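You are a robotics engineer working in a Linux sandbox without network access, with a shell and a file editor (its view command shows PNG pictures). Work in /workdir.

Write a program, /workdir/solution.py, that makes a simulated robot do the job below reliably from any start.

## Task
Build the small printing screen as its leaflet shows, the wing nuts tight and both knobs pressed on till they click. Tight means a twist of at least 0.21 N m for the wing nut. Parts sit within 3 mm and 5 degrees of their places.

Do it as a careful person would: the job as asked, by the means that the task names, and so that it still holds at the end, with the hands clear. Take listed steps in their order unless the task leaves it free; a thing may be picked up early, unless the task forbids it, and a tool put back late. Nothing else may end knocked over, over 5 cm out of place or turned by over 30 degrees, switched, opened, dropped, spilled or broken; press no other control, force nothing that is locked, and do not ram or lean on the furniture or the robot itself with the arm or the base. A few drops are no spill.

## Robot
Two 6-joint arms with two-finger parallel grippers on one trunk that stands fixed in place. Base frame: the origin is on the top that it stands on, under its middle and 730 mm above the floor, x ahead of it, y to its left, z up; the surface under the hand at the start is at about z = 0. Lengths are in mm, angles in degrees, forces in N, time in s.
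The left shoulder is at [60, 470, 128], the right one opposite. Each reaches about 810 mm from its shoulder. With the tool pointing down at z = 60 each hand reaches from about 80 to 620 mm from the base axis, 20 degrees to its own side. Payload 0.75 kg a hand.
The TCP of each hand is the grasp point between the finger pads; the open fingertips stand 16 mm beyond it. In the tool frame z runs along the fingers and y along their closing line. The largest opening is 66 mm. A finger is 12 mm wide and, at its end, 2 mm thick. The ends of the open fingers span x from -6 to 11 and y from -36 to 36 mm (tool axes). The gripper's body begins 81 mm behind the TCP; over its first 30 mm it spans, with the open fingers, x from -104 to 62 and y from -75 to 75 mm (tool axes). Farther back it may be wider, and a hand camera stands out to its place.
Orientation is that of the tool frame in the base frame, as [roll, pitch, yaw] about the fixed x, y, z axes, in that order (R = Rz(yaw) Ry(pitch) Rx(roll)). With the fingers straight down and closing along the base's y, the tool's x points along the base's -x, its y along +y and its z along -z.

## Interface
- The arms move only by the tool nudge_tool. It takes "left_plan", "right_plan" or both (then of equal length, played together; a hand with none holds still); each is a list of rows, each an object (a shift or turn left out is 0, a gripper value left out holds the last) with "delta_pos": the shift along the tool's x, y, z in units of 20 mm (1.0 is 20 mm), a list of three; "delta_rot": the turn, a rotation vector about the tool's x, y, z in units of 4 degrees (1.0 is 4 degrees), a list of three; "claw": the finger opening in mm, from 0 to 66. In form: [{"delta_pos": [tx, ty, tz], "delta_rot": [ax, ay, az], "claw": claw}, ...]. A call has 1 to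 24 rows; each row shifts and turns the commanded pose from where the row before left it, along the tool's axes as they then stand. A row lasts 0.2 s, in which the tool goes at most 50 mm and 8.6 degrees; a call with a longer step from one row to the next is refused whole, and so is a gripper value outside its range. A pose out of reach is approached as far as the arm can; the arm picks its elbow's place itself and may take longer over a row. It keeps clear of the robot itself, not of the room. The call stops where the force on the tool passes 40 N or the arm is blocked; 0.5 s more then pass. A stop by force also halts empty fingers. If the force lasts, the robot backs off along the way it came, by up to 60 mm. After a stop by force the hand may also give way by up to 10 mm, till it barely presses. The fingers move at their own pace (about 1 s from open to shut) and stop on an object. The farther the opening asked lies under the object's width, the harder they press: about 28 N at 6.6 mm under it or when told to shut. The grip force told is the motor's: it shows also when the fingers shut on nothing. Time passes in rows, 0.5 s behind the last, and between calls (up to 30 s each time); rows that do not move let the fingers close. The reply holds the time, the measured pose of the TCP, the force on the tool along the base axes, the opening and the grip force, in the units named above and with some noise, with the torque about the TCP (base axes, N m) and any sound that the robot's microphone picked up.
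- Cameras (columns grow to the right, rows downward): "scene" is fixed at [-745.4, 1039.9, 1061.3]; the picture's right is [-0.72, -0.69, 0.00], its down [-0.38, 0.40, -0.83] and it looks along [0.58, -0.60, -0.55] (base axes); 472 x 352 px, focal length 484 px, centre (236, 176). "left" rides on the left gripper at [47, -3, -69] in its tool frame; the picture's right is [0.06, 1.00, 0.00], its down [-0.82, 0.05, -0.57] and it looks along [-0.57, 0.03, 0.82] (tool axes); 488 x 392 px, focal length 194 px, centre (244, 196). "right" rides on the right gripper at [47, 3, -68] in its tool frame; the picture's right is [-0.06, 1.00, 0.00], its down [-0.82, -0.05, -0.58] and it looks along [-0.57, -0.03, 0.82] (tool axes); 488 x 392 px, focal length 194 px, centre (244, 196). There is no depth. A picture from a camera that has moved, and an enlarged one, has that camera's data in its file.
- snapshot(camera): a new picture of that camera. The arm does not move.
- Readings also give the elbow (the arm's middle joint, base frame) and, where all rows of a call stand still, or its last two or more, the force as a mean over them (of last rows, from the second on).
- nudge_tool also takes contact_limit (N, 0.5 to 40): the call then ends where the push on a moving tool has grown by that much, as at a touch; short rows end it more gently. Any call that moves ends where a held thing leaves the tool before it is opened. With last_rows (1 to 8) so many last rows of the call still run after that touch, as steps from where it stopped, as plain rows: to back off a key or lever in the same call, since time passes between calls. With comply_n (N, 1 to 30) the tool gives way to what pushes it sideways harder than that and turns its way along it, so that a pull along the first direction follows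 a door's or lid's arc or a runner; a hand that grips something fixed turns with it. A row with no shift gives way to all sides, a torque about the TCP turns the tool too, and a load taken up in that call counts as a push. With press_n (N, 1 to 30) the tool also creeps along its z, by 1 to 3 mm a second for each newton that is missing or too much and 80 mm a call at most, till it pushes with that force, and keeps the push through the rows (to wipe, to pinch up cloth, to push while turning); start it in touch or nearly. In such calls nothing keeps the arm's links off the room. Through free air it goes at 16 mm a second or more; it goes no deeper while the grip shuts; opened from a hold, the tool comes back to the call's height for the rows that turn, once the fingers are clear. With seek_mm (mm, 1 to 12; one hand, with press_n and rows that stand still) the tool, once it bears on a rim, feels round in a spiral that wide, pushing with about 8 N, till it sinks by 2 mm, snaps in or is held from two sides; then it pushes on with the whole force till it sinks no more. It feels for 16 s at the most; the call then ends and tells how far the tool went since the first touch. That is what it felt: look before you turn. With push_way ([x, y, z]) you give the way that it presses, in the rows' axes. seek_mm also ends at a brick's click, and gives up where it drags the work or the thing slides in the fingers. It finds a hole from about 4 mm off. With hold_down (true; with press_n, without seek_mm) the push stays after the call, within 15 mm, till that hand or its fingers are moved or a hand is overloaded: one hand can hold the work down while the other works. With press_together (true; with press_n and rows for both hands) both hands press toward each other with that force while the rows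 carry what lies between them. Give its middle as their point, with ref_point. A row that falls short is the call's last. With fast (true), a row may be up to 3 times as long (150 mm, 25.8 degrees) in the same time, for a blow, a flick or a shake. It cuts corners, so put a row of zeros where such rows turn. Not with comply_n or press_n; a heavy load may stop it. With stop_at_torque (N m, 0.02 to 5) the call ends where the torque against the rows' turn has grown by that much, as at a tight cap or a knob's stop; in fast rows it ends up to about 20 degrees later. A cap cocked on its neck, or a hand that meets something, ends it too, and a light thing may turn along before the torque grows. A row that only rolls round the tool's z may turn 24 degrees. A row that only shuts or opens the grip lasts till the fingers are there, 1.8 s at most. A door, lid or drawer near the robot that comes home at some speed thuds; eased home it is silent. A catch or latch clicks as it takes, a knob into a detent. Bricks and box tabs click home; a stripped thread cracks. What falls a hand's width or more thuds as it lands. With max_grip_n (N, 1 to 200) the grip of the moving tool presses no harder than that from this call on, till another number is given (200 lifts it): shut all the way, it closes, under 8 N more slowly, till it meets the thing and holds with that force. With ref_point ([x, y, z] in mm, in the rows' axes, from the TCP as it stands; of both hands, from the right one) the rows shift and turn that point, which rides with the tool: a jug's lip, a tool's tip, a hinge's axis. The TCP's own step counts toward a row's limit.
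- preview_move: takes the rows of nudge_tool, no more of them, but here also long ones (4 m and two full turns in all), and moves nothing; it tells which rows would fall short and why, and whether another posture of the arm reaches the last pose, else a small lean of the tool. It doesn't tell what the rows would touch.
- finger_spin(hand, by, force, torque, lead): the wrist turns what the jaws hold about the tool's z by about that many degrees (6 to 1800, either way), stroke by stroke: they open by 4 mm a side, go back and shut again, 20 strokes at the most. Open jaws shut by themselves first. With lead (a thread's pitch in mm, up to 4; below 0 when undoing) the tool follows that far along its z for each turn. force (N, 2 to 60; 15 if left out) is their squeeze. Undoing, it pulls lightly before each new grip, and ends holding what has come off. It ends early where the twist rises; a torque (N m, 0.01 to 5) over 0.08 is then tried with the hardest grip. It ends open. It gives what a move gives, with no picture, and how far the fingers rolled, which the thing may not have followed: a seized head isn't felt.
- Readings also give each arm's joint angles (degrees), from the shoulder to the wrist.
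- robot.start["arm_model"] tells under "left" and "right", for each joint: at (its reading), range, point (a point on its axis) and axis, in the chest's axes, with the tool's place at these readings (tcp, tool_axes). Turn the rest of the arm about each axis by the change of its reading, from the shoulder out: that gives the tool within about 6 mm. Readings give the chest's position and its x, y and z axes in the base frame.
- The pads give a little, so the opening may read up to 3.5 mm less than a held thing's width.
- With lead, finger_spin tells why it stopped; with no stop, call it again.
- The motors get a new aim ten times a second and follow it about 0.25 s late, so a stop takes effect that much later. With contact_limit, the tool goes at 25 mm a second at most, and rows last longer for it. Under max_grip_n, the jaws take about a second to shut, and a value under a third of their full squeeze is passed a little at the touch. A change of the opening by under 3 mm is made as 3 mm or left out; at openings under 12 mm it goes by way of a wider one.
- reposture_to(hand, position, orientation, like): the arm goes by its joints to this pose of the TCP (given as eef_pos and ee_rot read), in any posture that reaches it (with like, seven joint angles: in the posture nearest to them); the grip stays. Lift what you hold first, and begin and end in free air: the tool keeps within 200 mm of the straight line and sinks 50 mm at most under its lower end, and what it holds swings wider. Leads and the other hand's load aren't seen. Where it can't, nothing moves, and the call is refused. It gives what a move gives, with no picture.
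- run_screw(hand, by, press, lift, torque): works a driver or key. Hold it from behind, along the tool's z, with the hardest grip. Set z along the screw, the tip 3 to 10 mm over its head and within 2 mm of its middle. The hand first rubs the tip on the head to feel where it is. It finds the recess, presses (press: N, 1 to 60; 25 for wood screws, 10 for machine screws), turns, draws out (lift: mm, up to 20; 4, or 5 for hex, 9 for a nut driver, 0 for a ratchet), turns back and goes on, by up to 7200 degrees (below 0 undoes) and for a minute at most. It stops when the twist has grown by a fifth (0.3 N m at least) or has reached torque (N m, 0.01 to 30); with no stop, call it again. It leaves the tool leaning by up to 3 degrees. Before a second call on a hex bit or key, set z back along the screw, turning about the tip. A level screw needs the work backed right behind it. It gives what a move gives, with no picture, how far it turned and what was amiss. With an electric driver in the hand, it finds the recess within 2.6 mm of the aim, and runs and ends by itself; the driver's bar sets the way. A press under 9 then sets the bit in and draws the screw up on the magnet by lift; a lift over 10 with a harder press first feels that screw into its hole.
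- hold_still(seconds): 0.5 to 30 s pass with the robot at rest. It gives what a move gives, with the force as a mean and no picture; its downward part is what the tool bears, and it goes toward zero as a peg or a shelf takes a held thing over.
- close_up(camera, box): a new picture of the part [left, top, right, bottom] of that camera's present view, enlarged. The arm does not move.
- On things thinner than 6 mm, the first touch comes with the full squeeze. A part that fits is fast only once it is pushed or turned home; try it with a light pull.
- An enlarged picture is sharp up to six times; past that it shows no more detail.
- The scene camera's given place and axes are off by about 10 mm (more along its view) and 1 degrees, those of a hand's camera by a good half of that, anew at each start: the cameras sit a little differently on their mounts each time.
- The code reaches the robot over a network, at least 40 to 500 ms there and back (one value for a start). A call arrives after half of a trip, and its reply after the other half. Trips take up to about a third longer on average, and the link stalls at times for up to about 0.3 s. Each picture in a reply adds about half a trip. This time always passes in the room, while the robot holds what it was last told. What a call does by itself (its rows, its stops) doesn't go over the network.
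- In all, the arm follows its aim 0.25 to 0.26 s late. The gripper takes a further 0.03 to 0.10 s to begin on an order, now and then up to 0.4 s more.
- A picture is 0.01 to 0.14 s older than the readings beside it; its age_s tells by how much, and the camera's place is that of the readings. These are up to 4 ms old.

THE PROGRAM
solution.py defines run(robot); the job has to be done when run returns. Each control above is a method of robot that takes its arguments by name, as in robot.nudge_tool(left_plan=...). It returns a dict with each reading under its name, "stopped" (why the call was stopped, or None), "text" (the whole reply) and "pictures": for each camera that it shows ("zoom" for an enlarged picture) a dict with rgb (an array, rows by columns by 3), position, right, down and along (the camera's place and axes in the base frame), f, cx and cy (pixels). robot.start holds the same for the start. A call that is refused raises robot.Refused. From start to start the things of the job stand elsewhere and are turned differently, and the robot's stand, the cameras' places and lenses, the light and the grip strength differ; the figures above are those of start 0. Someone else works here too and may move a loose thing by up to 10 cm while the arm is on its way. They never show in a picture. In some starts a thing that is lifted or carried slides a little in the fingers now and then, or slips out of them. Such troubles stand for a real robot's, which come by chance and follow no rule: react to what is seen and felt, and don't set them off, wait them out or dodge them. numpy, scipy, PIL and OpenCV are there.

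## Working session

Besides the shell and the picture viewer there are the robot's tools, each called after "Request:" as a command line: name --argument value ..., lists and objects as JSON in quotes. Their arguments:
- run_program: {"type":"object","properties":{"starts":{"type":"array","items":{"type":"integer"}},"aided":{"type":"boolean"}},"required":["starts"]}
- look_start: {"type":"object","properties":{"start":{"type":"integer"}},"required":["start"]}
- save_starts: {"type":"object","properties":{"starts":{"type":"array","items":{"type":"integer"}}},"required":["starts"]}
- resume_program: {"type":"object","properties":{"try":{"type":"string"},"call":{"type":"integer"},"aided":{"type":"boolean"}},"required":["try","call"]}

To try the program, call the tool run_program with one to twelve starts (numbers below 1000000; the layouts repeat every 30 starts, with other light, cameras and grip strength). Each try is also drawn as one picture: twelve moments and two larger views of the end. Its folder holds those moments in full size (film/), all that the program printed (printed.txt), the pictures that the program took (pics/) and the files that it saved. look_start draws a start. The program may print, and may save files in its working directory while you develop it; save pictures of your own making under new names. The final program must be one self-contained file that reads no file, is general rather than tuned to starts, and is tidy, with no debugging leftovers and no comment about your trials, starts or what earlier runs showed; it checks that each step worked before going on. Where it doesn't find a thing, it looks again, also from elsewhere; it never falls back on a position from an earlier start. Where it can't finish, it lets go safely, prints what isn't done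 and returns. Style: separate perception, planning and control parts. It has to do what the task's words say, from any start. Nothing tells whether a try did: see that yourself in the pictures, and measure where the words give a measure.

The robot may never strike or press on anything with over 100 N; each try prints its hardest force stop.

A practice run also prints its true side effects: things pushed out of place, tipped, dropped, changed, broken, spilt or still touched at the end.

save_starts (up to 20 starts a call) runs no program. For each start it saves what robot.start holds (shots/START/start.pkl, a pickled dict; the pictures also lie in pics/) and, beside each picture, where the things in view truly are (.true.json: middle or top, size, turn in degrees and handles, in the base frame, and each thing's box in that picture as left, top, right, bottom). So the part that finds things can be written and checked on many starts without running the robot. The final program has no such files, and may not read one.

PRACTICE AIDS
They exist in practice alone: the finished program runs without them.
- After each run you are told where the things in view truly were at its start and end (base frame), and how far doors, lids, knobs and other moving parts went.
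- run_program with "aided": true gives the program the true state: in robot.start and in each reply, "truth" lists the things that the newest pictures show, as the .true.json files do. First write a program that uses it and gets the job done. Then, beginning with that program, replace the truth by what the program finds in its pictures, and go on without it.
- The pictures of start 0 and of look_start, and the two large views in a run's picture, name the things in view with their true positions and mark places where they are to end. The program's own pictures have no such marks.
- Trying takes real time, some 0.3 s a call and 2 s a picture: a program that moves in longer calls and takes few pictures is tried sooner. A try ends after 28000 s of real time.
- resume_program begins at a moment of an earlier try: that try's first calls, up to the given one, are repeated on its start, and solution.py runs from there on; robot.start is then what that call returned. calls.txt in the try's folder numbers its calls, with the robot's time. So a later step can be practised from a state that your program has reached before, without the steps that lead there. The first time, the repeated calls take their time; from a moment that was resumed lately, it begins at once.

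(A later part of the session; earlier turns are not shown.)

View /workdir/pics/m.png

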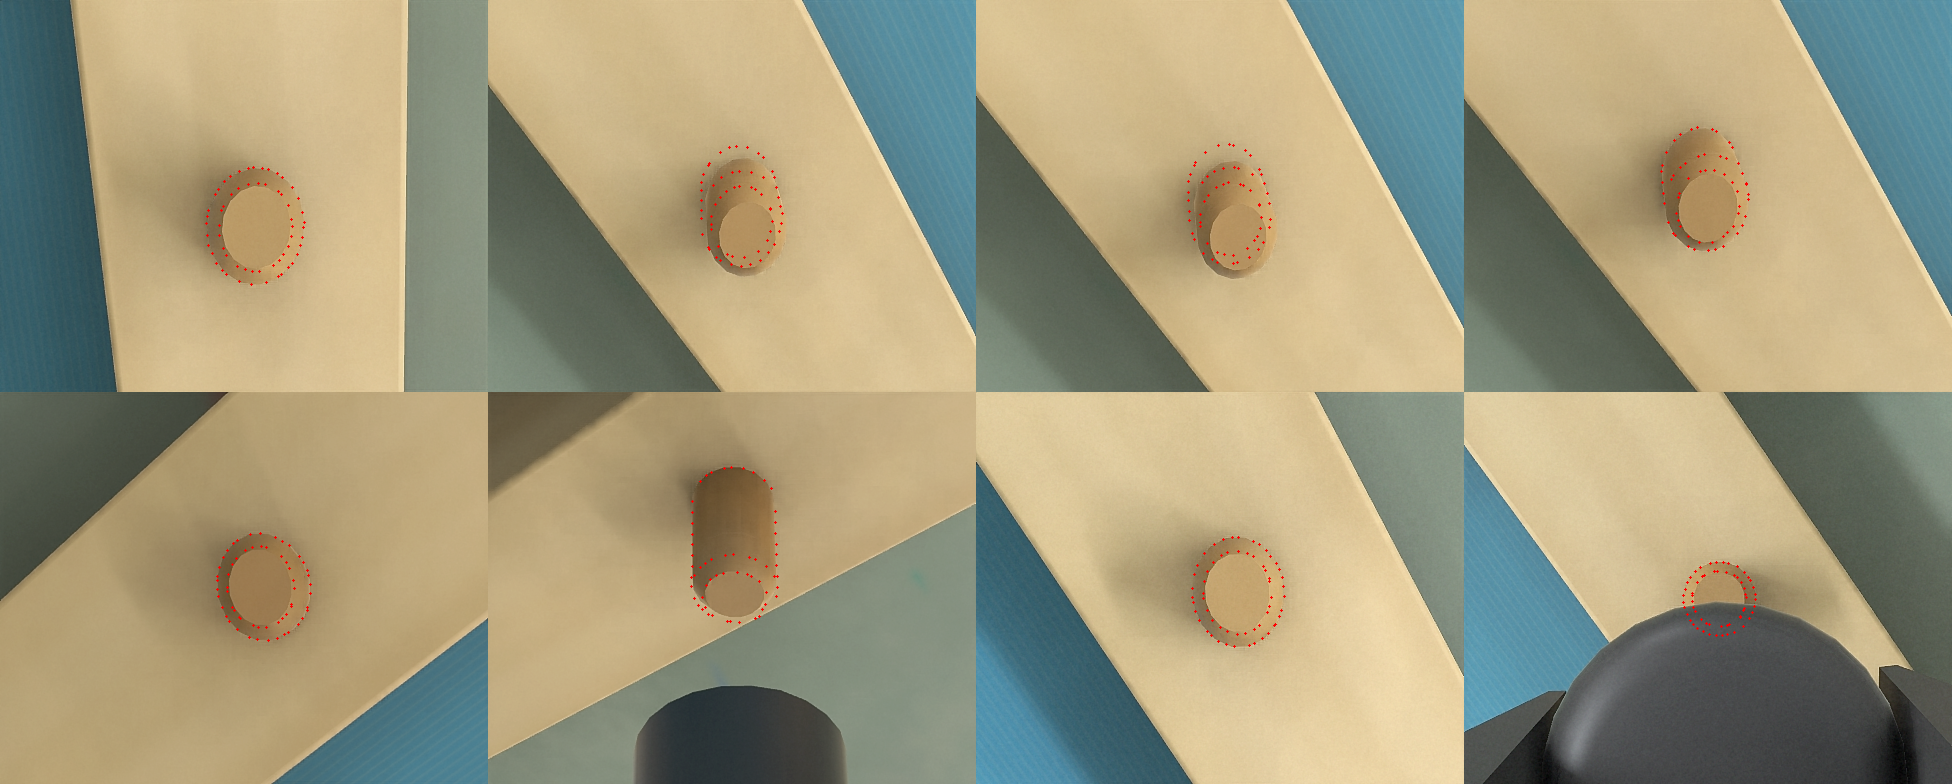

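```bash
cd /workdir/dev; cat > /tmp/t.py <<'E'
import sys; sys.path.insert(0,'/workdir/dev')
from rp import *
S=sol; D=[]
for run,ns in (('047_start1',(2040,2099,2116,2222)),('047_start0',(1640,1686)),('047_start17',(1632,))):
  for n in ns:
    n=min(k for k in kept_list(run,'pins') if k>=n)
    D.append((pic(run,n-1),kept(run,n,'pins')[2][0]))
for r,R,c in ((3,4,1),(2.8,4,1),(2.8,4,2),(2.7,4,2),(2.8,3.9,2),(2.8,3.9,1.5),(2.8,3.9,2.5),(2.7,3.9,2),(2.8,3.8,2)):
    M=S.Model([S.turned([(R,0),(R,12-c),(r,12)],sides=24,crease=0),S.Line(S.circle(r,12,sides=24),weight=2)])
    F=[S.best_fit([P],M,[S.shift(x,y)@T for x,y in [(0,0),*S.rectangle(1.3,1.3)]],(.1,.1,.01,1.2,1.2,.05),(2,1.3,.8,.5,.3)) for P,T in D]
    print(r,R,c,np.round([f.quality for f in F],2),round(np.mean([f.quality for f in F]),3),[(f.pose-T)[:2,3].round(1).tolist() for f,(P,T) in zip(F,D)][1:4])
E
python3 /tmp/t.py
```

```text
3 4 1 [0.53 0.62 0.62 0.64 0.63 0.62 0.6 ] 0.608 [[0.3, 1.0], [0.5, 1.4], [-0.0, -0.0]]
2.8 4 1 [0.85 0.85 0.85 0.86 0.89 0.7  0.86] 0.836 [[0.4, 1.2], [0.6, 1.6], [0.1, 0.1]]
2.8 4 2 [0.86 0.9  0.9  0.89 0.9  0.78 0.86] 0.868 [[0.4, 1.2], [0.6, 1.6], [0.1, 0.1]]
2.7 4 2 [0.81 0.83 0.84 0.79 0.82 0.8  0.77] 0.807 [[0.4, 1.2], [0.6, 1.6], [0.1, 0.1]]
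2.8 3.9 2 [0.81 0.84 0.85 0.81 0.83 0.87 0.78] 0.827 [[0.4, 1.2], [0.6, 1.6], [0.1, 0.1]]
2.8 3.9 1.5 [0.83 0.87 0.88 0.85 0.86 0.87 0.8 ] 0.853 [[0.4, 1.2], [0.6, 1.6], [0.1, 0.1]]
2.8 3.9 2.5 [0.79 0.79 0.81 0.77 0.8  0.84 0.76] 0.796 [[0.4, 1.2], [0.6, 1.6], [0.1, 0.1]]
2.7 3.9 2 [0.76 0.77 0.78 0.7  0.76 0.89 0.68] 0.763 [[0.5, 1.2], [0.7, 1.6], [0.2, 0.1]]
2.8 3.8 2 [0.7  0.75 0.76 0.74 0.74 0.87 0.67] 0.748 [[0.4, 1.2], [0.6, 1.6], [0.1, 0.1]]
```

```bash
cd /workdir; python3 - <<'E'
import sys; sys.path.insert(0,'/workdir/dev')
from ed import *
method('b_models.py','peg','''
def peg(foot):
    top = foot + PEG_HEIGHT
    return [turned([(4, foot), (4, top - 1.7), (2.8, top)], sides=24, crease=0), Line(circle(2.8, top, sides=24), weight=2)]
''')
sub('b_parts.py','bar_model(100, 10, peg(BAR_HEIGHT))','bar_model(100, 10, *peg(BAR_HEIGHT))')
sub('b_parts.py','[peg(0)], PEG_HEIGHT','peg(0), PEG_HEIGHT')
sub('i_skills.py','''        fit = fit_model(pictures[1:-1], kind.pins, goal, spread, (2, 1.3, 0.8, 0.5, 0.3), None, hiding)
''','''        starts = [goal] + [shift(x, y) @ goal for x, y in rectangle(1.3, 1.3)]
        fit = best_fit(pictures[1:-1], kind.pins, starts, spread, (2, 1.3, 0.8, 0.5, 0.3), hiding)
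''')
sub('j_job.py','''                (37, 390, 0, 0), (37, 290, 0, -14), (66, 290, 0, -14), (55, 330, 140, 0), (25, 330, 150, 0))
''','''                (37, 390, 0, 0), (37, 290, 0, -14), (66, 290, 0, -14), (55, 330, 140, 0), (25, 330, 150, 0))
OUTER_VIEWS = ((-14, 300, 0, -14), (-14, 470, 0, 12), (-32, 400, 0, 0), (-42, 290, 0, -14))
''')
method('j_job.py','survey','''
    def pictures_from(self, side, views):
        """Pictures of the table from these tool poses."""
        hand = self.hand(side)
        hand.rise(115)
        hand.arm.set_grip(66)
        pictures = [picture for picture in (self.look_from(hand, view) for view in views) if picture]
        self.tints.setdefault(side, table_tint(pictures) if side not in self.tints else None)
        for picture in pictures:
            picture.table_tint = self.tints[side]
        return pictures

    def survey(self):
        """Looks over the whole table with both hands, from somewhat other places each time.

        The right hand also looks outward, as far as the wall is found to leave room for it.
        """
        def tool_poses(side, views):
            return [from_shoulder(side, azimuth + 4 * vary, radius, 220, (turn - 25 * vary) * JOINT_SIGN[side][0], lean)
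                    for azimuth, radius, turn, lean in views]
        vary, self.tints = (0, 1, -1)[self.surveys % 3], {}
        self.surveys += 1
        pictures = [picture for side in SHOULDER for picture in self.pictures_from(side, tool_poses(side, SURVEY_VIEWS))]
        outer = tool_poses("right", OUTER_VIEWS)
        while True:
            views = [view for view in outer if self.room.reachable("right", view, 20)]
            outer = [view for view in outer if not self.room.reachable("right", view, 20)]
            pictures += self.pictures_from("right", views) if views else []
            survey_table(self.scene, self.room, pictures)
            if not any(self.room.reachable("right", view, 20) for view in outer):
                break
        note('survey', self.scene.panel[:2, 3], yaw_of(self.scene.panel), 'wall', self.room.wall, *[f'{p.kind.name}{p.middle.round()}' for p in self.scene.loose()])
''')
E
sed -i 's/-820/-900/; s/p\[1\]+820/p[1]+900/' dev/sv.py; sed -i 's/room.take_limits(fixed)/room.take_limits(fixed,np.ones_like(fixed))/' dev/world.py; grep -h "# survey" runs/04[567]*/replies.txt | awk '{for(i=1;i<=NF;i++) if($i=="wall") printf "%s ", $(i+1)}' | tr ' ' '\n' | sort | uniq -c | sort -k2 -n | tr '\n' ';'; python3 dev/build.py lib; cd dev; python3 sv.py 047_start25 1
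```

```text
      5 -820.0;     12 -680.0;      4 -678.0;      1 -588.0;      9 -586.0;      7 -584.0;     17 -582.0;      5 -580.0;      2 -576.0;Traceback (most recent call last):
  File "/workdir/dev/sv.py", line 34, in <module>
    run=sys.argv[1]; n=surveys(run)[int(sys.argv[2])]; job,pics=survey_pics(run,n); print(n,len(pics))
                       ~~~~~~~^^^^^
  File "/workdir/dev/sv.py", line 5, in surveys
    return [int(l.split()[0]) for l in subprocess.run(['dev/n.sh',run,'0','99999','40'],capture_output=True,text=True).stdout.split('\n') if ' survey ' in l]
                                       ~~~~~~~~~~~~~~^^^^^^^^^^^^^^^^^^^^^^^^^^^^^^^^^^^^^^^^^^^^^^^^^^^^^^^^^^^^^^^^^
    with Popen(*popenargs, **kwargs) as process:
         ~~~~~^^^^^^^^^^^^^^^^^^^^^^
    self._execute_child(args, executable, preexec_fn, close_fds,
    ~~~~~~~~~~~~~~~~~~~^^^^^^^^^^^^^^^^^^^^^^^^^^^^^^^^^^^^^^^^^
                        pass_fds, cwd, env,
                        ^^^^^^^^^^^^^^^^^^^
    ...<5 lines>...
                        gid, gids, uid, umask,
                        ^^^^^^^^^^^^^^^^^^^^^^
                        start_new_session, process_group)
                        ^^^^^^^^^^^^^^^^^^^^^^^^^^^^^^^^^
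    self._posix_spawn(args, executable, env, restore_signals, close_fds,
    ~~~~~~~~~~~~~~~~~^^^^^^^^^^^^^^^^^^^^^^^^^^^^^^^^^^^^^^^^^^^^^^^^^^^
                      p2cread, p2cwrite,
                      ^^^^^^^^^^^^^^^^^^
                      c2pread, c2pwrite,
                      ^^^^^^^^^^^^^^^^^^
                      errread, errwrite)
                      ^^^^^^^^^^^^^^^^^^
    self.pid = os.posix_spawn(executable, args, env, **kwargs)
               ~~~~~~~~~~~~~~^^^^^^^^^^^^^^^^^^^^^^^^^^^^^^^^^
FileNotFoundError: [Errno 2] No such file or directory: 'dev/n.sh'
```

View /workdir/pics/m.png

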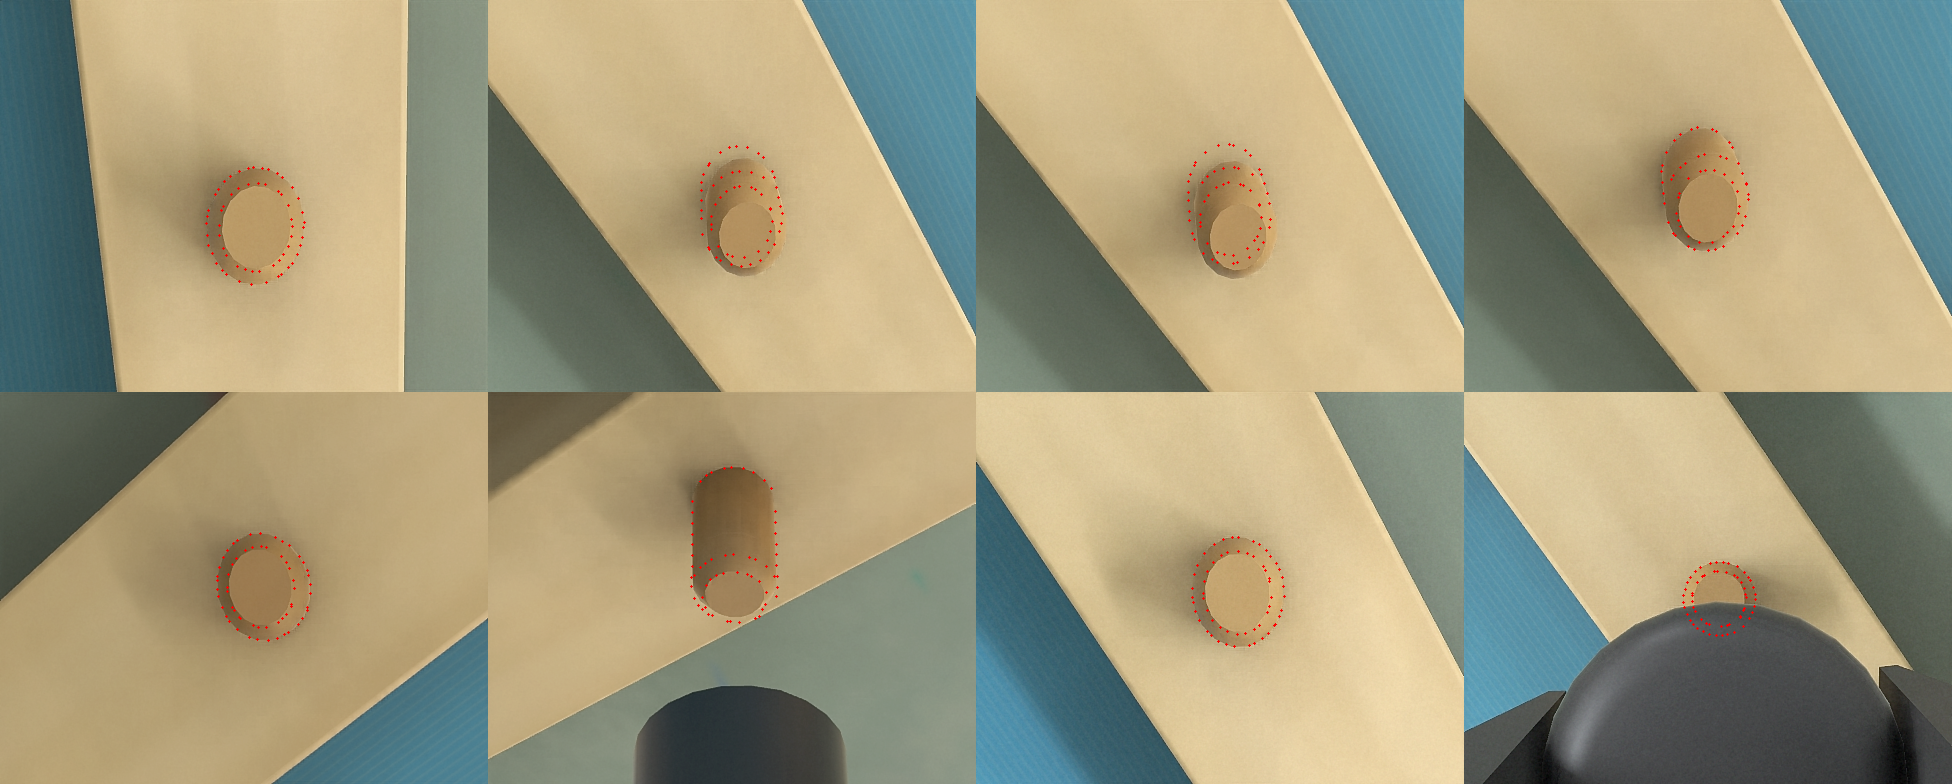

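```bash
cd /workdir; python3 - <<'E'
import sys; sys.path.insert(0,'/workdir/dev')
from ed import *
sub('j_job.py','''        pictures = [picture for picture in (self.look_from(hand, view) for view in views) if picture]
        self.tints.setdefault(side, table_tint(pictures) if side not in self.tints else None)
        for picture in pictures:
            picture.table_tint = self.tints[side]
        return pictures
''','''        return [picture for picture in (self.look_from(hand, view) for view in views) if picture]
''')
sub('j_job.py','vary, self.tints = (0, 1, -1)[self.surveys % 3], {}','vary = (0, 1, -1)[self.surveys % 3]')
sub('h_arm.py','picture.q, picture.tool = q, tool','picture.side, picture.q, picture.tool = self.side, q, tool')
sub('e_map.py','''        layers = []
        for picture in pictures:
            tint = tints(picture)
            tint[..., :2] -= picture.table_tint
''','''        sides, layers = {picture.side for picture in pictures}, []
        usual = {side: table_tint([picture for picture in pictures if picture.side == side]) for side in sides}
        for picture in pictures:
            tint = tints(picture)
            tint[..., :2] -= usual[picture.side]
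''')
E
python3 - <<'E'
s=open('/workdir/dev/sv.py').read()
s=s.replace("""        t=S.table_tint(mine)
        for P in mine: P.table_tint=t
""","").replace("'dev/n.sh'","'/workdir/dev/n.sh'").replace("for side in ('right','left'):","for side in ('right','left'):").replace("len(mine)<11","len(mine)<15").replace("n-90<m","n-110<m").replace("[60:760,150:1450]","[60:760,150:1620]")
open('/workdir/dev/sv.py','w').write(s)
E
python3 dev/build.py lib; cd dev; python3 sv.py 047_start25 1
```

```text
388 22
panel again [0.69, 0.81, 0.78, 0.76, 0.69] [-0.21  0.28  0.11 -0.21  0.65  0.12]
strip 208.0 2 0.7630244176678982 short bar [ 257.34 -668.42    0.03] 0.5934296248291825
spots 0.65[ 380. -454.] 0.63[ 410. -628.] 0.59[208. 258.] 0.58[ 274. -448.] 0.57[278. 252.] 0.53[202. 198.] 0.53[ 198. -414.] 0.50[274. 192.] 0.48[ 490. -632.] 0.48[ 328. -522.] 0.34[  96. -292.] 0.34[ 124. -120.] 0.14[ 568. -718.] 0.10[ 358. -162.] 0.09[ 330. -332.]
['short bar[ 257. -668.   16.]', 'knob[ 380. -454.   15.]', 'knob[ 410. -628.   15.]', 'wing nut[208. 258.   9.]', 'wing nut[ 274. -448.    9.]', 'wing nut[278. 252.   9.]', 'wing nut[202. 198.   9.]', 'wing nut[ 198. -414.    9.]', 'wing nut[274. 192.   9.]', 'wing nut[ 490. -632.    9.]', 'wing nut[ 328. -522.    9.]', 'wing nut[  96. -292.   31.]', 'wing nut[ 124. -120.   31.]']
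```

View /workdir/pics/m.png

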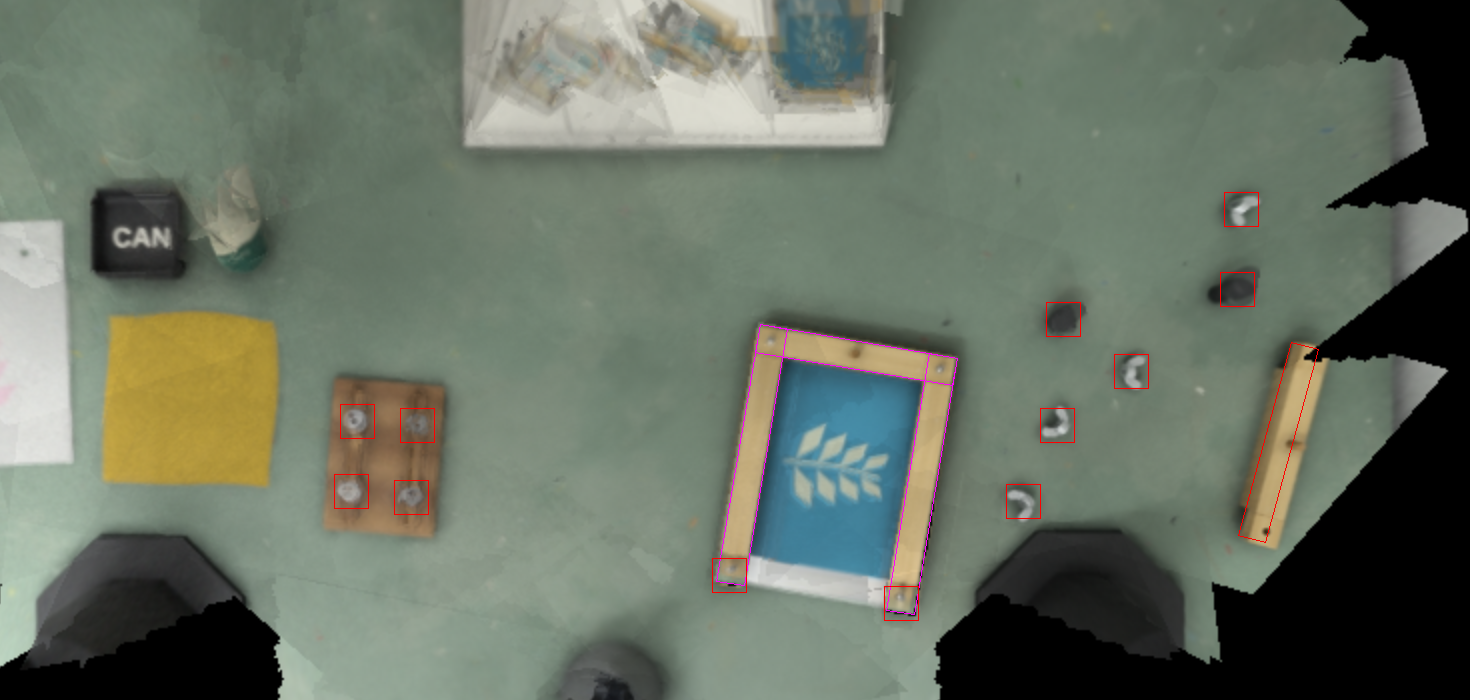

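```bash
cd /workdir/dev; cat > /tmp/t.py <<'E'
import sys; sys.path.insert(0,'/workdir/dev')
from sv import *
run='047_start25'; n=surveys(run)[1]; job,pics=survey_pics(run,n)
t=S.TableMap(pics,S.cells_of_parts([p for p in job.scene.mounted() if p.kind in S.BARS],0))
b=t.board(S.grown(S.cells_under(job.scene.panel,136,106),8))
im=np.dstack([b*255,t.wood*200,t.solid_wood*200]).astype(np.uint8)[::-1,::-1]
cv2.imwrite('/workdir/pics/m.png',im)
for p in ((240,225),(240,180),(280,420),(330,-250)):
    c=S.cells_of(np.array(p)); print(p,t.red[c],t.blue[c],t.light[c])
print(job.scene.rest)
E
python3 /tmp/t.py
```

```text
(240, 225) 0.37885484 -0.19212918 -0.13799801
(240, 180) 0.38279852 -0.17737918 -0.32698303
(280, 420) 0.30072373 -0.82283896 0.12251731
(330, -250) 0.25473854 -0.19262844 0.15862629
[[  0.21  -0.98   0.   279.5 ]
 [  0.98   0.21   0.   336.46]
 [  0.     0.     1.     0.  ]
 [  0.     0.     0.     1.  ]]
```

View /workdir/pics/m.png

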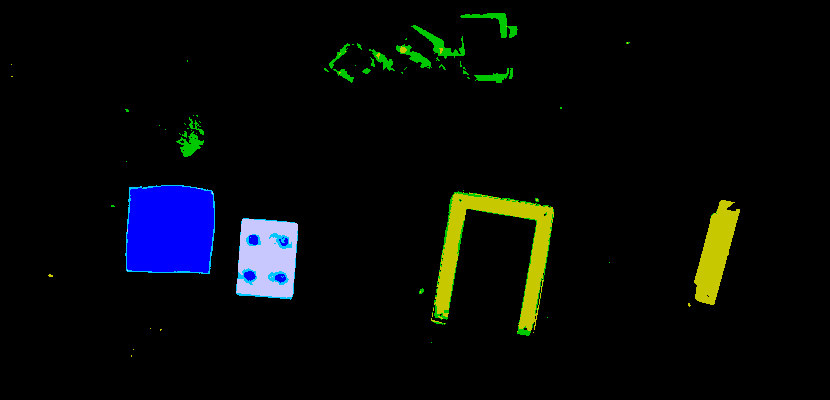

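```bash
cd /workdir; python3 - <<'E'
import sys; sys.path.insert(0,'/workdir/dev')
from ed import *
method('e_map.py','board','''
    def board(self, known):
        """The cells of the washers' rest: wood outside the known cells that is much wider than a bar."""
        wood = self.wood & ~known
        wide = filled(opened(wood, 6))
        count, labels = cv2.connectedComponents(opened(wide, 84).astype(np.uint8))
        shares = [wood[labels == k].mean() for k in range(1, count)]
        if max(shares, default=0) < 0.5:
            return np.zeros_like(wood)
        return grown(labels == 1 + np.argmax(shares), 24) & wide
''')
E
python3 dev/build.py lib; cd dev; python3 sv.py 047_start25 1 | cut -c1-700; cat > /tmp/t.py <<'E'
import sys; sys.path.insert(0,'/workdir/dev')
from sv import *
run='047_start4'; n=surveys(run)[2]; job,pics=survey_pics(run,n)
t=S.TableMap(pics,S.cells_of_parts([p for p in job.scene.mounted() if p.kind in S.BARS],0))
c=S.cells_of(job.scene.panel[:2,3]); sl=(slice(c[0]-75,c[0]+75),slice(c[1]-75,c[1]+75))
f=lambda a,k:np.dstack([np.clip(128+a[sl]*k,0,255).astype(np.uint8)]*3)
g=t.light; im=np.dstack([g+t.blue-.13,g,g+t.red-.13]); im=np.clip(np.exp(im)*130,0,255).astype(np.uint8)[sl]
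cv2.imwrite('/workdir/pics/m.png',cv2.resize(np.hstack([im,f(t.red,200),f(t.blue,300),f(t.light,150)]),None,fx=2.6,fy=2.6))
E
python3 /tmp/t.py
```

```text
388 22
panel again [0.69, 0.81, 0.78, 0.76, 0.69] [-0.21  0.28  0.11 -0.21  0.65  0.12]
strip 208.0 2 0.7630244176678982 short bar [ 257.34 -668.42    0.03] 0.5934296248291825
spots 0.65[ 380. -454.] 0.63[ 410. -628.] 0.59[208. 258.] 0.58[ 274. -448.] 0.57[278. 252.] 0.53[202. 198.] 0.53[ 198. -414.] 0.50[274. 192.] 0.48[ 490. -632.] 0.48[ 328. -522.] 0.34[  96. -292.] 0.34[ 124. -120.] 0.14[ 568. -718.] 0.10[ 358. -162.] 0.09[ 330. -332.]
['short bar[ 257. -668.   16.]', 'knob[ 380. -454.   15.]', 'knob[ 410. -628.   15.]', 'washer[208. 258.  18.]', 'wing nut[ 274. -448.    9.]', 'washer[278. 252.  18.]', 'washer[202. 198.  18.]', 'wing nut[ 198. -414.    9.]', 'washer[274. 192.  18.]', 'wing nut[ 490. -632.    9.]', 'wing nut[ 328. -522.    9.]', 'wing nut[  96. -292.   31.]', 'wing nut[ 124. -120.   31.]']
```

View /workdir/pics/m.png

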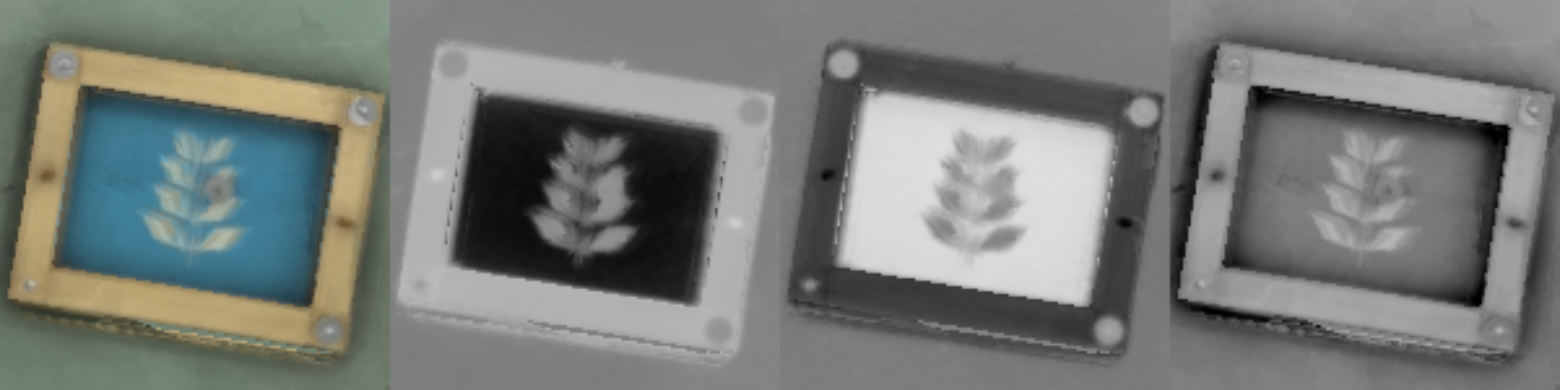

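```bash
cd /workdir; python3 - <<'E'
import sys; sys.path.insert(0,'/workdir/dev')
from ed import *
sub('e_map.py','''    """Tints, less the table's own, just above the table and the frame's cells as most of the pictures show them."""

    def __init__(self, pictures, frame):
        X = np.dstack([GRID, np.where(frame, FRAME_TOP + 3, 7.0)])
''','''    """Tints, less the table's own, just above the table, the frame and the print, as most of the pictures show them."""

    def __init__(self, pictures, frame, printed):
        X = np.dstack([GRID, np.select([frame, printed], [FRAME_TOP + 3, PANEL_TOP], 7.0)])
''')
sub('e_map.py','''    def spots(self, known, patches):''','''    def spots(self, known, patches, leaves):''')
sub('e_map.py','''        They are looked for outside the known cells, and on some patches that each have one colour of their own.
''','''        They are looked for outside the known cells, and on some patches that each have one colour of their own
        but for the printed leaves.
''')
sub('e_map.py','''        strength = cv2.GaussianBlur(mark''','''        mark *= np.clip(1 - 2.5 * cv2.GaussianBlur(leaves * 1.0, (0, 0), 0.7), 0, 1)
        strength = cv2.GaussianBlur(mark''')
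sub('e_map.py','''def cells_within(T, outline):
    corners = (apply(T, flat(outline, 0))[:, :2] - GRID[0, 0]) / CELL
    return cv2.fillConvexPoly(np.zeros(GRID.shape[:2], np.uint8), np.round(corners[:, ::-1]).astype(np.int32), 1) > 0
''','''def cells_within(T, outline):
    corners = np.round(16 * (apply(T, flat(outline, 0))[:, :2] - GRID[0, 0]) / CELL).astype(np.int32)
    return cv2.fillConvexPoly(np.zeros(GRID.shape[:2], np.uint8), corners[:, ::-1].copy(), 1, shift=4) > 0
''')
method('e_stock.py','plain_patches','''
def plain_patches(scene, bars):
    """The cells of the bars' free tops, and those of the stencil."""
    corners = np.any([cells_under(scene.panel @ shift(x, y), 20, 20) for x, y in STUDS], axis=0)
    tops = cells_of_parts(bars, -2) & ~corners & ~cells_of_parts([part for part in scene.mounted() if part not in bars], 4)
    loose_bars = cells_of_parts([part for part in scene.loose() if part.kind in BARS], 12)
    return tops & ~loose_bars, cells_under(scene.panel, 94, 64) & ~loose_bars


def cells_of_leaves(panel):
    return np.any([cells_within(panel, leaf) for leaf in LEAVES] + [cells_under(panel, 1, 58)], axis=0)
''')
sub('e_stock.py','table = TableMap(pictures, cells_of_parts(frame, 0))','''printed = cells_under(scene.panel, 58, 66) if len(frame) == 4 else cells_under(scene.panel, 0, 0)
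    table = TableMap(pictures, cells_of_parts(frame, 0), cells_under(scene.panel, 58, 66))''')
sub('e_stock.py','''printed = cells_under(scene.panel, 58, 66) if len(frame) == 4 else cells_under(scene.panel, 0, 0)
    ''','')
sub('e_stock.py','plain_patches(scene, frame))','plain_patches(scene, frame), cells_of_leaves(scene.panel))')
E
sed -i 's/if p.kind in S.BARS\],0))/if p.kind in S.BARS],0),S.cells_under(job.scene.panel,58,66))/' dev/sv.py /tmp/t.py
python3 dev/build.py lib; cd dev; for a in "047_start4 1" "047_start4 2" "047_start4 3" "047_start0 0" "047_start17 1" "047_start7 3" "047_start10 2" ; do python3 sv.py $a | grep -E "spots|strip" | cut -c1-400; done; python3 /tmp/t.py
```

```text
strip 98.0 4 0.09657686395229348 short bar [430.43 678.26  -2.02] 0.7706883922415787
spots 0.65[ 460. -488.] 0.62[ 246. -260.] 0.60[322. 470.] 0.54[ 398. -350.] 0.51[ 250. -374.] 0.47[ 140. -268.] 0.46[ 104. -198.] 0.16[ 558. -520.] 0.10[370. 436.] 0.09[328. 104.] 0.08[442.  88.]
spots 0.65[ 462. -486.] 0.62[ 246. -260.] 0.54[ 398. -350.] 0.52[ 250. -374.] 0.48[ 140. -268.] 0.47[ 104. -198.] 0.16[ 558. -522.] 0.11[330. 104.] 0.09[370.  28.] 0.09[376.   0.] 0.08[322. 456.]
strip 74.0 4 -0.03824330488088859 short bar [391.6  644.59   1.04] 1.2069064120121578
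spots 0.65[ 462. -488.] 0.61[ 246. -260.] 0.55[ 398. -350.] 0.50[ 250. -374.] 0.48[ 104. -198.] 0.47[ 140. -270.] 0.15[ 558. -522.] 0.13[318. 510.] 0.11[362. 436.] 0.11[304. 428.] 0.10[372.  26.] 0.08[446.  86.]
strip 272.0 1 0.743527143886194 long bar [411.96 223.72  -0.97] 1.348976382961666
strip 268.0 1 0.6992144776892849 long bar [357.04 296.43   0.26] 0.6025335680726402
strip 214.0 8 0.4786807406435254 long bar [ 498.97 -104.79    1.2 ] 0.4310620995001014
strip 216.0 2 0.6617287272682605 short bar [ 204.24 -179.12    1.43] 0.2873150001911523
spots 0.64[ 452. -242.] 0.64[ 288. -354.] 0.62[260. 422.] 0.60[318. 378.] 0.59[294. 470.] 0.58[354. 426.] 0.54[ 412. -450.] 0.50[ 490. -350.] 0.46[ 342. -268.] 0.44[ 396. -148.] 0.15[318. 328.] 0.14[ 556. -524.] 0.11[306. 262.]
spots 0.65[ 230. -474.] 0.64[ 170. -620.] 0.49[ 512. -558.] 0.23[548. 532.] 0.15[ 556. -620.] 0.09[ 204. -190.]
spots 0.65[ 316. -490.] 0.64[ 196. -240.] 0.49[ 524. -316.] 0.48[ 262. -328.] 0.48[ 370. -266.] 0.37[144. -48.] 0.15[ 564. -522.] 0.09[210. -96.]
spots 0.65[ 498. -504.] 0.65[ 308. -522.] 0.14[ 560. -624.] 0.13[380.  44.] 0.12[304. 412.] 0.11[ 212. -192.] 0.08[ 334. -148.] 0.08[578. 518.]
```

View /workdir/pics/m.png

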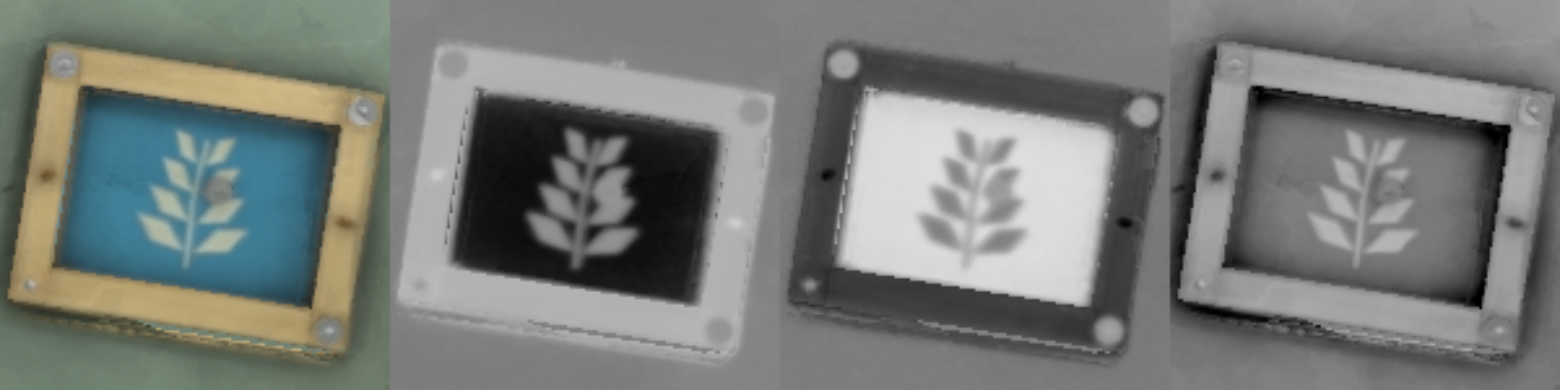

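```bash
cd /workdir; python3 - <<'E'
import sys; sys.path.insert(0,'/workdir/dev')
from ed import *
sub('e_map.py','''        mark *= np.clip(1 - 2.5 * cv2.GaussianBlur(leaves * 1.0, (0, 0), 0.7), 0, 1)
''','''        near_leaves = grown(leaves, 2)
        mark[near_leaves] = np.clip(2.6 - np.hypot(self.red - GREY[0], self.blue - GREY[1]) / 0.05, 0, 1)[near_leaves]
''')
E
python3 dev/build.py lib; dev/n.sh 047_start0 0 160 200 | grep strip; cd dev; for a in "047_start4 1" "047_start4 2" "047_start4 3"  "047_start17 1" "047_start7 3" "047_start10 2" ; do python3 sv.py $a | grep -E "spots" | cut -c1-400; done; cat > /tmp/t.py <<'E'
import sys; sys.path.insert(0,'/workdir/dev')
from sv import *
run='047_start0'; n=surveys(run)[0]; job,pics=survey_pics(run,n); job.scene.parts=[]
ob=S.bar_from_strip
def f(pictures,T,length):
    print('strip',T[:2,3],S.yaw_of(T),length); return ob(pictures,T,length)
S.bar_from_strip=f; bf=S.best_fit
def g(pictures,model,starts,*a):
    r=bf(pictures,model,starts,*a)
    if model in (S.LONG_BAR.model,S.SHORT_BAR.model): print('  ',model is S.LONG_BAR.model,round(r.quality,2),r.count,r.pose[:3,3],round(S.tilt_of(r.pose)),round(S.yaw_of(r.pose)))
    return r
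S.best_fit=g
S.survey_table(job.scene,job.room,pics)
E
python3 /tmp/t.py
```

```text
145 strip 272.0 1 0.74 long bar [412 223.7 -1] 1.35
145 strip 268.0 1 0.7 long bar [357.1 296.4 0.3] 0.62
145 strip 214.0 2 0.78 short bar [499.1 -106 1] 0.45
145 strip 214.0 2 0.67 short bar [204.3 -179.1 1.5] 0.27
spots 0.65[ 460. -488.] 0.62[ 246. -260.] 0.60[322. 470.] 0.54[ 398. -350.] 0.51[ 250. -374.] 0.50[370.  22.] 0.47[ 140. -268.] 0.46[ 104. -198.] 0.16[ 558. -520.] 0.10[370. 436.] 0.09[328. 104.] 0.08[442.  88.]
spots 0.65[ 462. -486.] 0.62[ 246. -260.] 0.54[ 398. -350.] 0.52[ 250. -374.] 0.49[370.  22.] 0.48[ 140. -268.] 0.47[ 104. -198.] 0.16[ 558. -522.] 0.11[330. 104.] 0.08[322. 456.]
spots 0.65[ 462. -488.] 0.61[ 246. -260.] 0.55[ 398. -350.] 0.50[ 250. -374.] 0.48[368.  22.] 0.48[ 104. -198.] 0.47[ 140. -270.] 0.15[ 558. -522.] 0.13[318. 510.] 0.11[362. 436.] 0.11[304. 428.] 0.08[446.  86.]
spots 0.65[ 230. -474.] 0.64[ 170. -620.] 0.49[ 512. -558.] 0.23[548. 532.] 0.15[ 556. -620.] 0.09[ 204. -190.]
spots 0.65[ 316. -490.] 0.64[ 196. -240.] 0.49[ 524. -316.] 0.48[ 262. -328.] 0.48[ 370. -266.] 0.37[144. -48.] 0.15[ 564. -522.] 0.09[210. -96.] 0.09[296.  28.]
spots 0.65[ 498. -504.] 0.65[ 308. -522.] 0.14[ 560. -624.] 0.13[380.  44.] 0.12[304. 412.] 0.11[ 212. -192.] 0.08[ 334. -148.] 0.08[578. 518.]
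strip [414.19 224.97] 0.0 272.0
   True 0.77 759 [411.96 223.72  -0.97] 1 -1
strip [357.62 295.01] 1.5000000000000002 268.0
   True 0.72 595 [357.04 296.43   0.26] 1 1
strip [ 506.3  -100.77] 91.5 214.0
   True 0.57 798 [ 498.97 -104.79    1.2 ] 0 93
   False 0.46 724 [ 491.97 -106.11    8.27] 91 93
   True 0.4 746 [497.08 -76.95  22.27] 5 93
   False 0.28 798 [ 500.66 -111.03   16.2 ] 7 90
   True 0.35 737 [498.61 -75.59  17.08] 4 92
   False 0.29 755 [ 501.87 -103.59   14.61] 9 91
   True 0.2 737 [505.59 -77.93  20.52] 4 89
   False 0.34 697 [ 487.34 -102.67   35.01] 103 93
strip [ 201.3  -181.83] 25.5 216.0
   True 0.56 718 [ 176.74 -191.54   21.73] 180 24
   False 0.69 666 [ 204.24 -179.12    1.43] 0 24
```

```bash
cd /workdir; python3 - <<'E'
import sys; sys.path.insert(0,'/workdir/dev')
from ed import *
sub('e_stock.py','''                starts = [T @ shift(x=way * play) @ slope @ stance for way in (-1, 0, 1) for stance in kind.stances]
''','''                starts = [T @ shift(way * play, aside) @ slope @ stance for way in (-1, 0, 1) for stance in kind.stances
                          for aside in ((0,) if propped else (0, -7, 7))]
''')
sub('e_stock.py','''        if max((fit[0] for fit in fits), default=1) > 0.5:''','''        if max((fit[0] for fit in fits), default=1) > 0.55:''')
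E
python3 dev/build.py lib; cd dev; time python3 /tmp/t.py; cat > t21.py <<'E'
from sv import *
import multiprocessing as mp
def one(a):
    run,k=a
    try:
        n=surveys(run)[k]; job,pics=survey_pics(run,n)
    except Exception as e: return None
    o=[]; S.note=lambda *a:o.append(f"{a[1]:.0f}:{a[3]:.2f}{(a[4] or '-')[0]}{np.round(a[5]).astype(int) if len(a)>5 else ''}t{a[6] if len(a)>5 else 0:.0f}") if a[0]=='strip' else 0
    if k==0: job.scene.parts=[]
    S.survey_table(job.scene,job.room,pics); return f"{run} {k} wall {job.room.wall} rest {None if job.scene.rest is None else job.scene.rest[:2,3].round()} "+' '.join(o)
A=[(f'047_start{s}',0) for s in (0,1,4,7,8,10,17,25)]+[(f'045_start{s}',0) for s in (2,3,5,6)]+[('047_start25',k) for k in (2,3,4)]+[('047_start7',1),('047_start8',1),('047_start10',1)]
with mp.Pool(2) as p:
    for r in p.map(one,A,1): print(r)
E
OMP_NUM_THREADS=1 python3 t21.py
```

```text
strip [414.19 224.97] 0.0 272.0
   True 0.77 759 [411.96 223.72  -0.97] 1 -1
strip [357.62 295.01] 1.5000000000000002 268.0
   True 0.72 593 [357.05 296.4    0.27] 1 1
strip [ 506.3  -100.77] 91.5 214.0
   True 0.69 803 [497.31 -75.78  21.32] 180 93
   False 0.8 798 [ 499.16 -106.      0.92] 0 93
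strip [ 201.3  -181.83] 25.5 216.0
   True 0.56 718 [ 176.74 -191.54   21.73] 180 24
   False 0.7 666 [ 204.26 -179.11    1.43] 0 24
047_start0 0 wall -582.0 rest [306. 419.] 272:0.74l[412 224  -1]t1 268:0.70l[357 296   0]t1 214:0.78s[ 499 -106    1]t0 216:0.66s[ 204 -179    1]t0
047_start1 0 wall -586.0 rest [445. 418.] 270:0.65l[411 180  -1]t1 268:0.69l[393 294  -1]t1 206:0.76s[471  19  -1]t1 218:0.72s[ 202 -296    1]t0 78:-0.10s[444 666  13]t90
047_start4 0 wall -582.0 rest [344. 424.] 268:0.68l[334 279   0]t0 272:0.81l[160   1  -1]t1 220:0.55s[ 429 -167    3]t0 214:0.71s[ 395 -247    1]t0 68:0.00-t0
047_start7 0 wall -582.0 rest [506. 377.] 274:0.77l[518 110  -1]t1 268:0.67l[272 230   0]t1 216:0.65s[ 417 -190   -1]t0 212:0.67s[ 388 -245    0]t1
047_start8 0 wall -678.0 rest [463. 303.] 268:0.74l[401 131  -1]t0 266:0.70l[370 193  -1]t1 212:0.66s[498 -85   1]t0 214:0.72s[ 449 -246    1]t0
047_start10 0 wall -680.0 rest [324. 337.] 270:0.79l[399 127  -1]t0 268:0.71l[355 210   1]t1 204:0.75s[488 -48   1]t0 212:0.73s[ 429 -396    1]t1
047_start17 0 wall -680.0 rest [404. 300.] 272:0.64l[478  14   3]t1 268:0.81l[299 155  -4]t0 212:0.76s[ 323 -323    2]t1 214:0.55s[ 535 -385    0]t0
047_start25 0 wall -784.0 rest [242. 224.] 270:0.74l[383 110   1]t1 272:0.75l[405  -8   2]t0 186:0.42s[ 274 -661   12]t91 212:0.78s[ 472 -262    1]t0
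045_start2 0 wall -586.0 rest [375. 407.] 270:0.69l[405 210   0]t1 272:0.78l[419 279   1]t0 214:0.66s[ 341 -190    0]t0 214:0.65s[ 212 -265    0]t0
045_start3 0 wall -580.0 rest [434. 433.] 270:0.67l[394 235  -1]t0 270:0.73l[383 305   0]t1 216:0.70s[476  42   1]t0 218:0.76s[ 375 -486    1]t0
045_start5 0 wall -584.0 rest [269. 406.] 272:0.67l[471  37   1]t0 270:0.75l[376 254   1]t1 214:0.59s[ 318 -115    1]t0 214:0.64s[ 424 -215    0]t1 76:-0.11s[415 647  15]t90
045_start6 0 wall -576.0 rest [343. 446.] 268:0.67l[378 198  -2]t1 216:0.76s[ 215 -295    0]t0 216:0.76s[ 503 -289    1]t1 262:0.73l[301 297  -1]t0 84:-0.02s[408 674  -1]t0 108:-0.13s[250 677   1]t14
047_start25 2 wall -784.0 rest [242. 224.] 102:0.27s[ 265 -669    0]t1
047_start25 3 wall -784.0 rest [241. 224.] 186:0.52l[ 236 -665   17]t179
047_start25 4 wall -780.0 rest [242. 224.] 210:0.50s[ 262 -656   13]t90 198:0.44s[ 262 -650   19]t88
047_start7 1 wall -582.0 rest [506. 377.] 270:0.66l[515 117  -1]t1 216:0.72s[ 418 -190    0]t1 218:0.65s[ 388 -245    0]t0
047_start8 1 wall -678.0 rest [463. 303.] 274:0.76l[322 205  20]t179 210:0.69s[498 -85   1]t1 218:0.70s[ 449 -246    2]t1
047_start10 1 wall -680.0 rest [324. 337.] 206:0.76s[488 -47   0]t0 212:0.70s[ 484 -433    0]t1
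real	0m11.906s
user	0m11.827s
sys	0m0.412s
```

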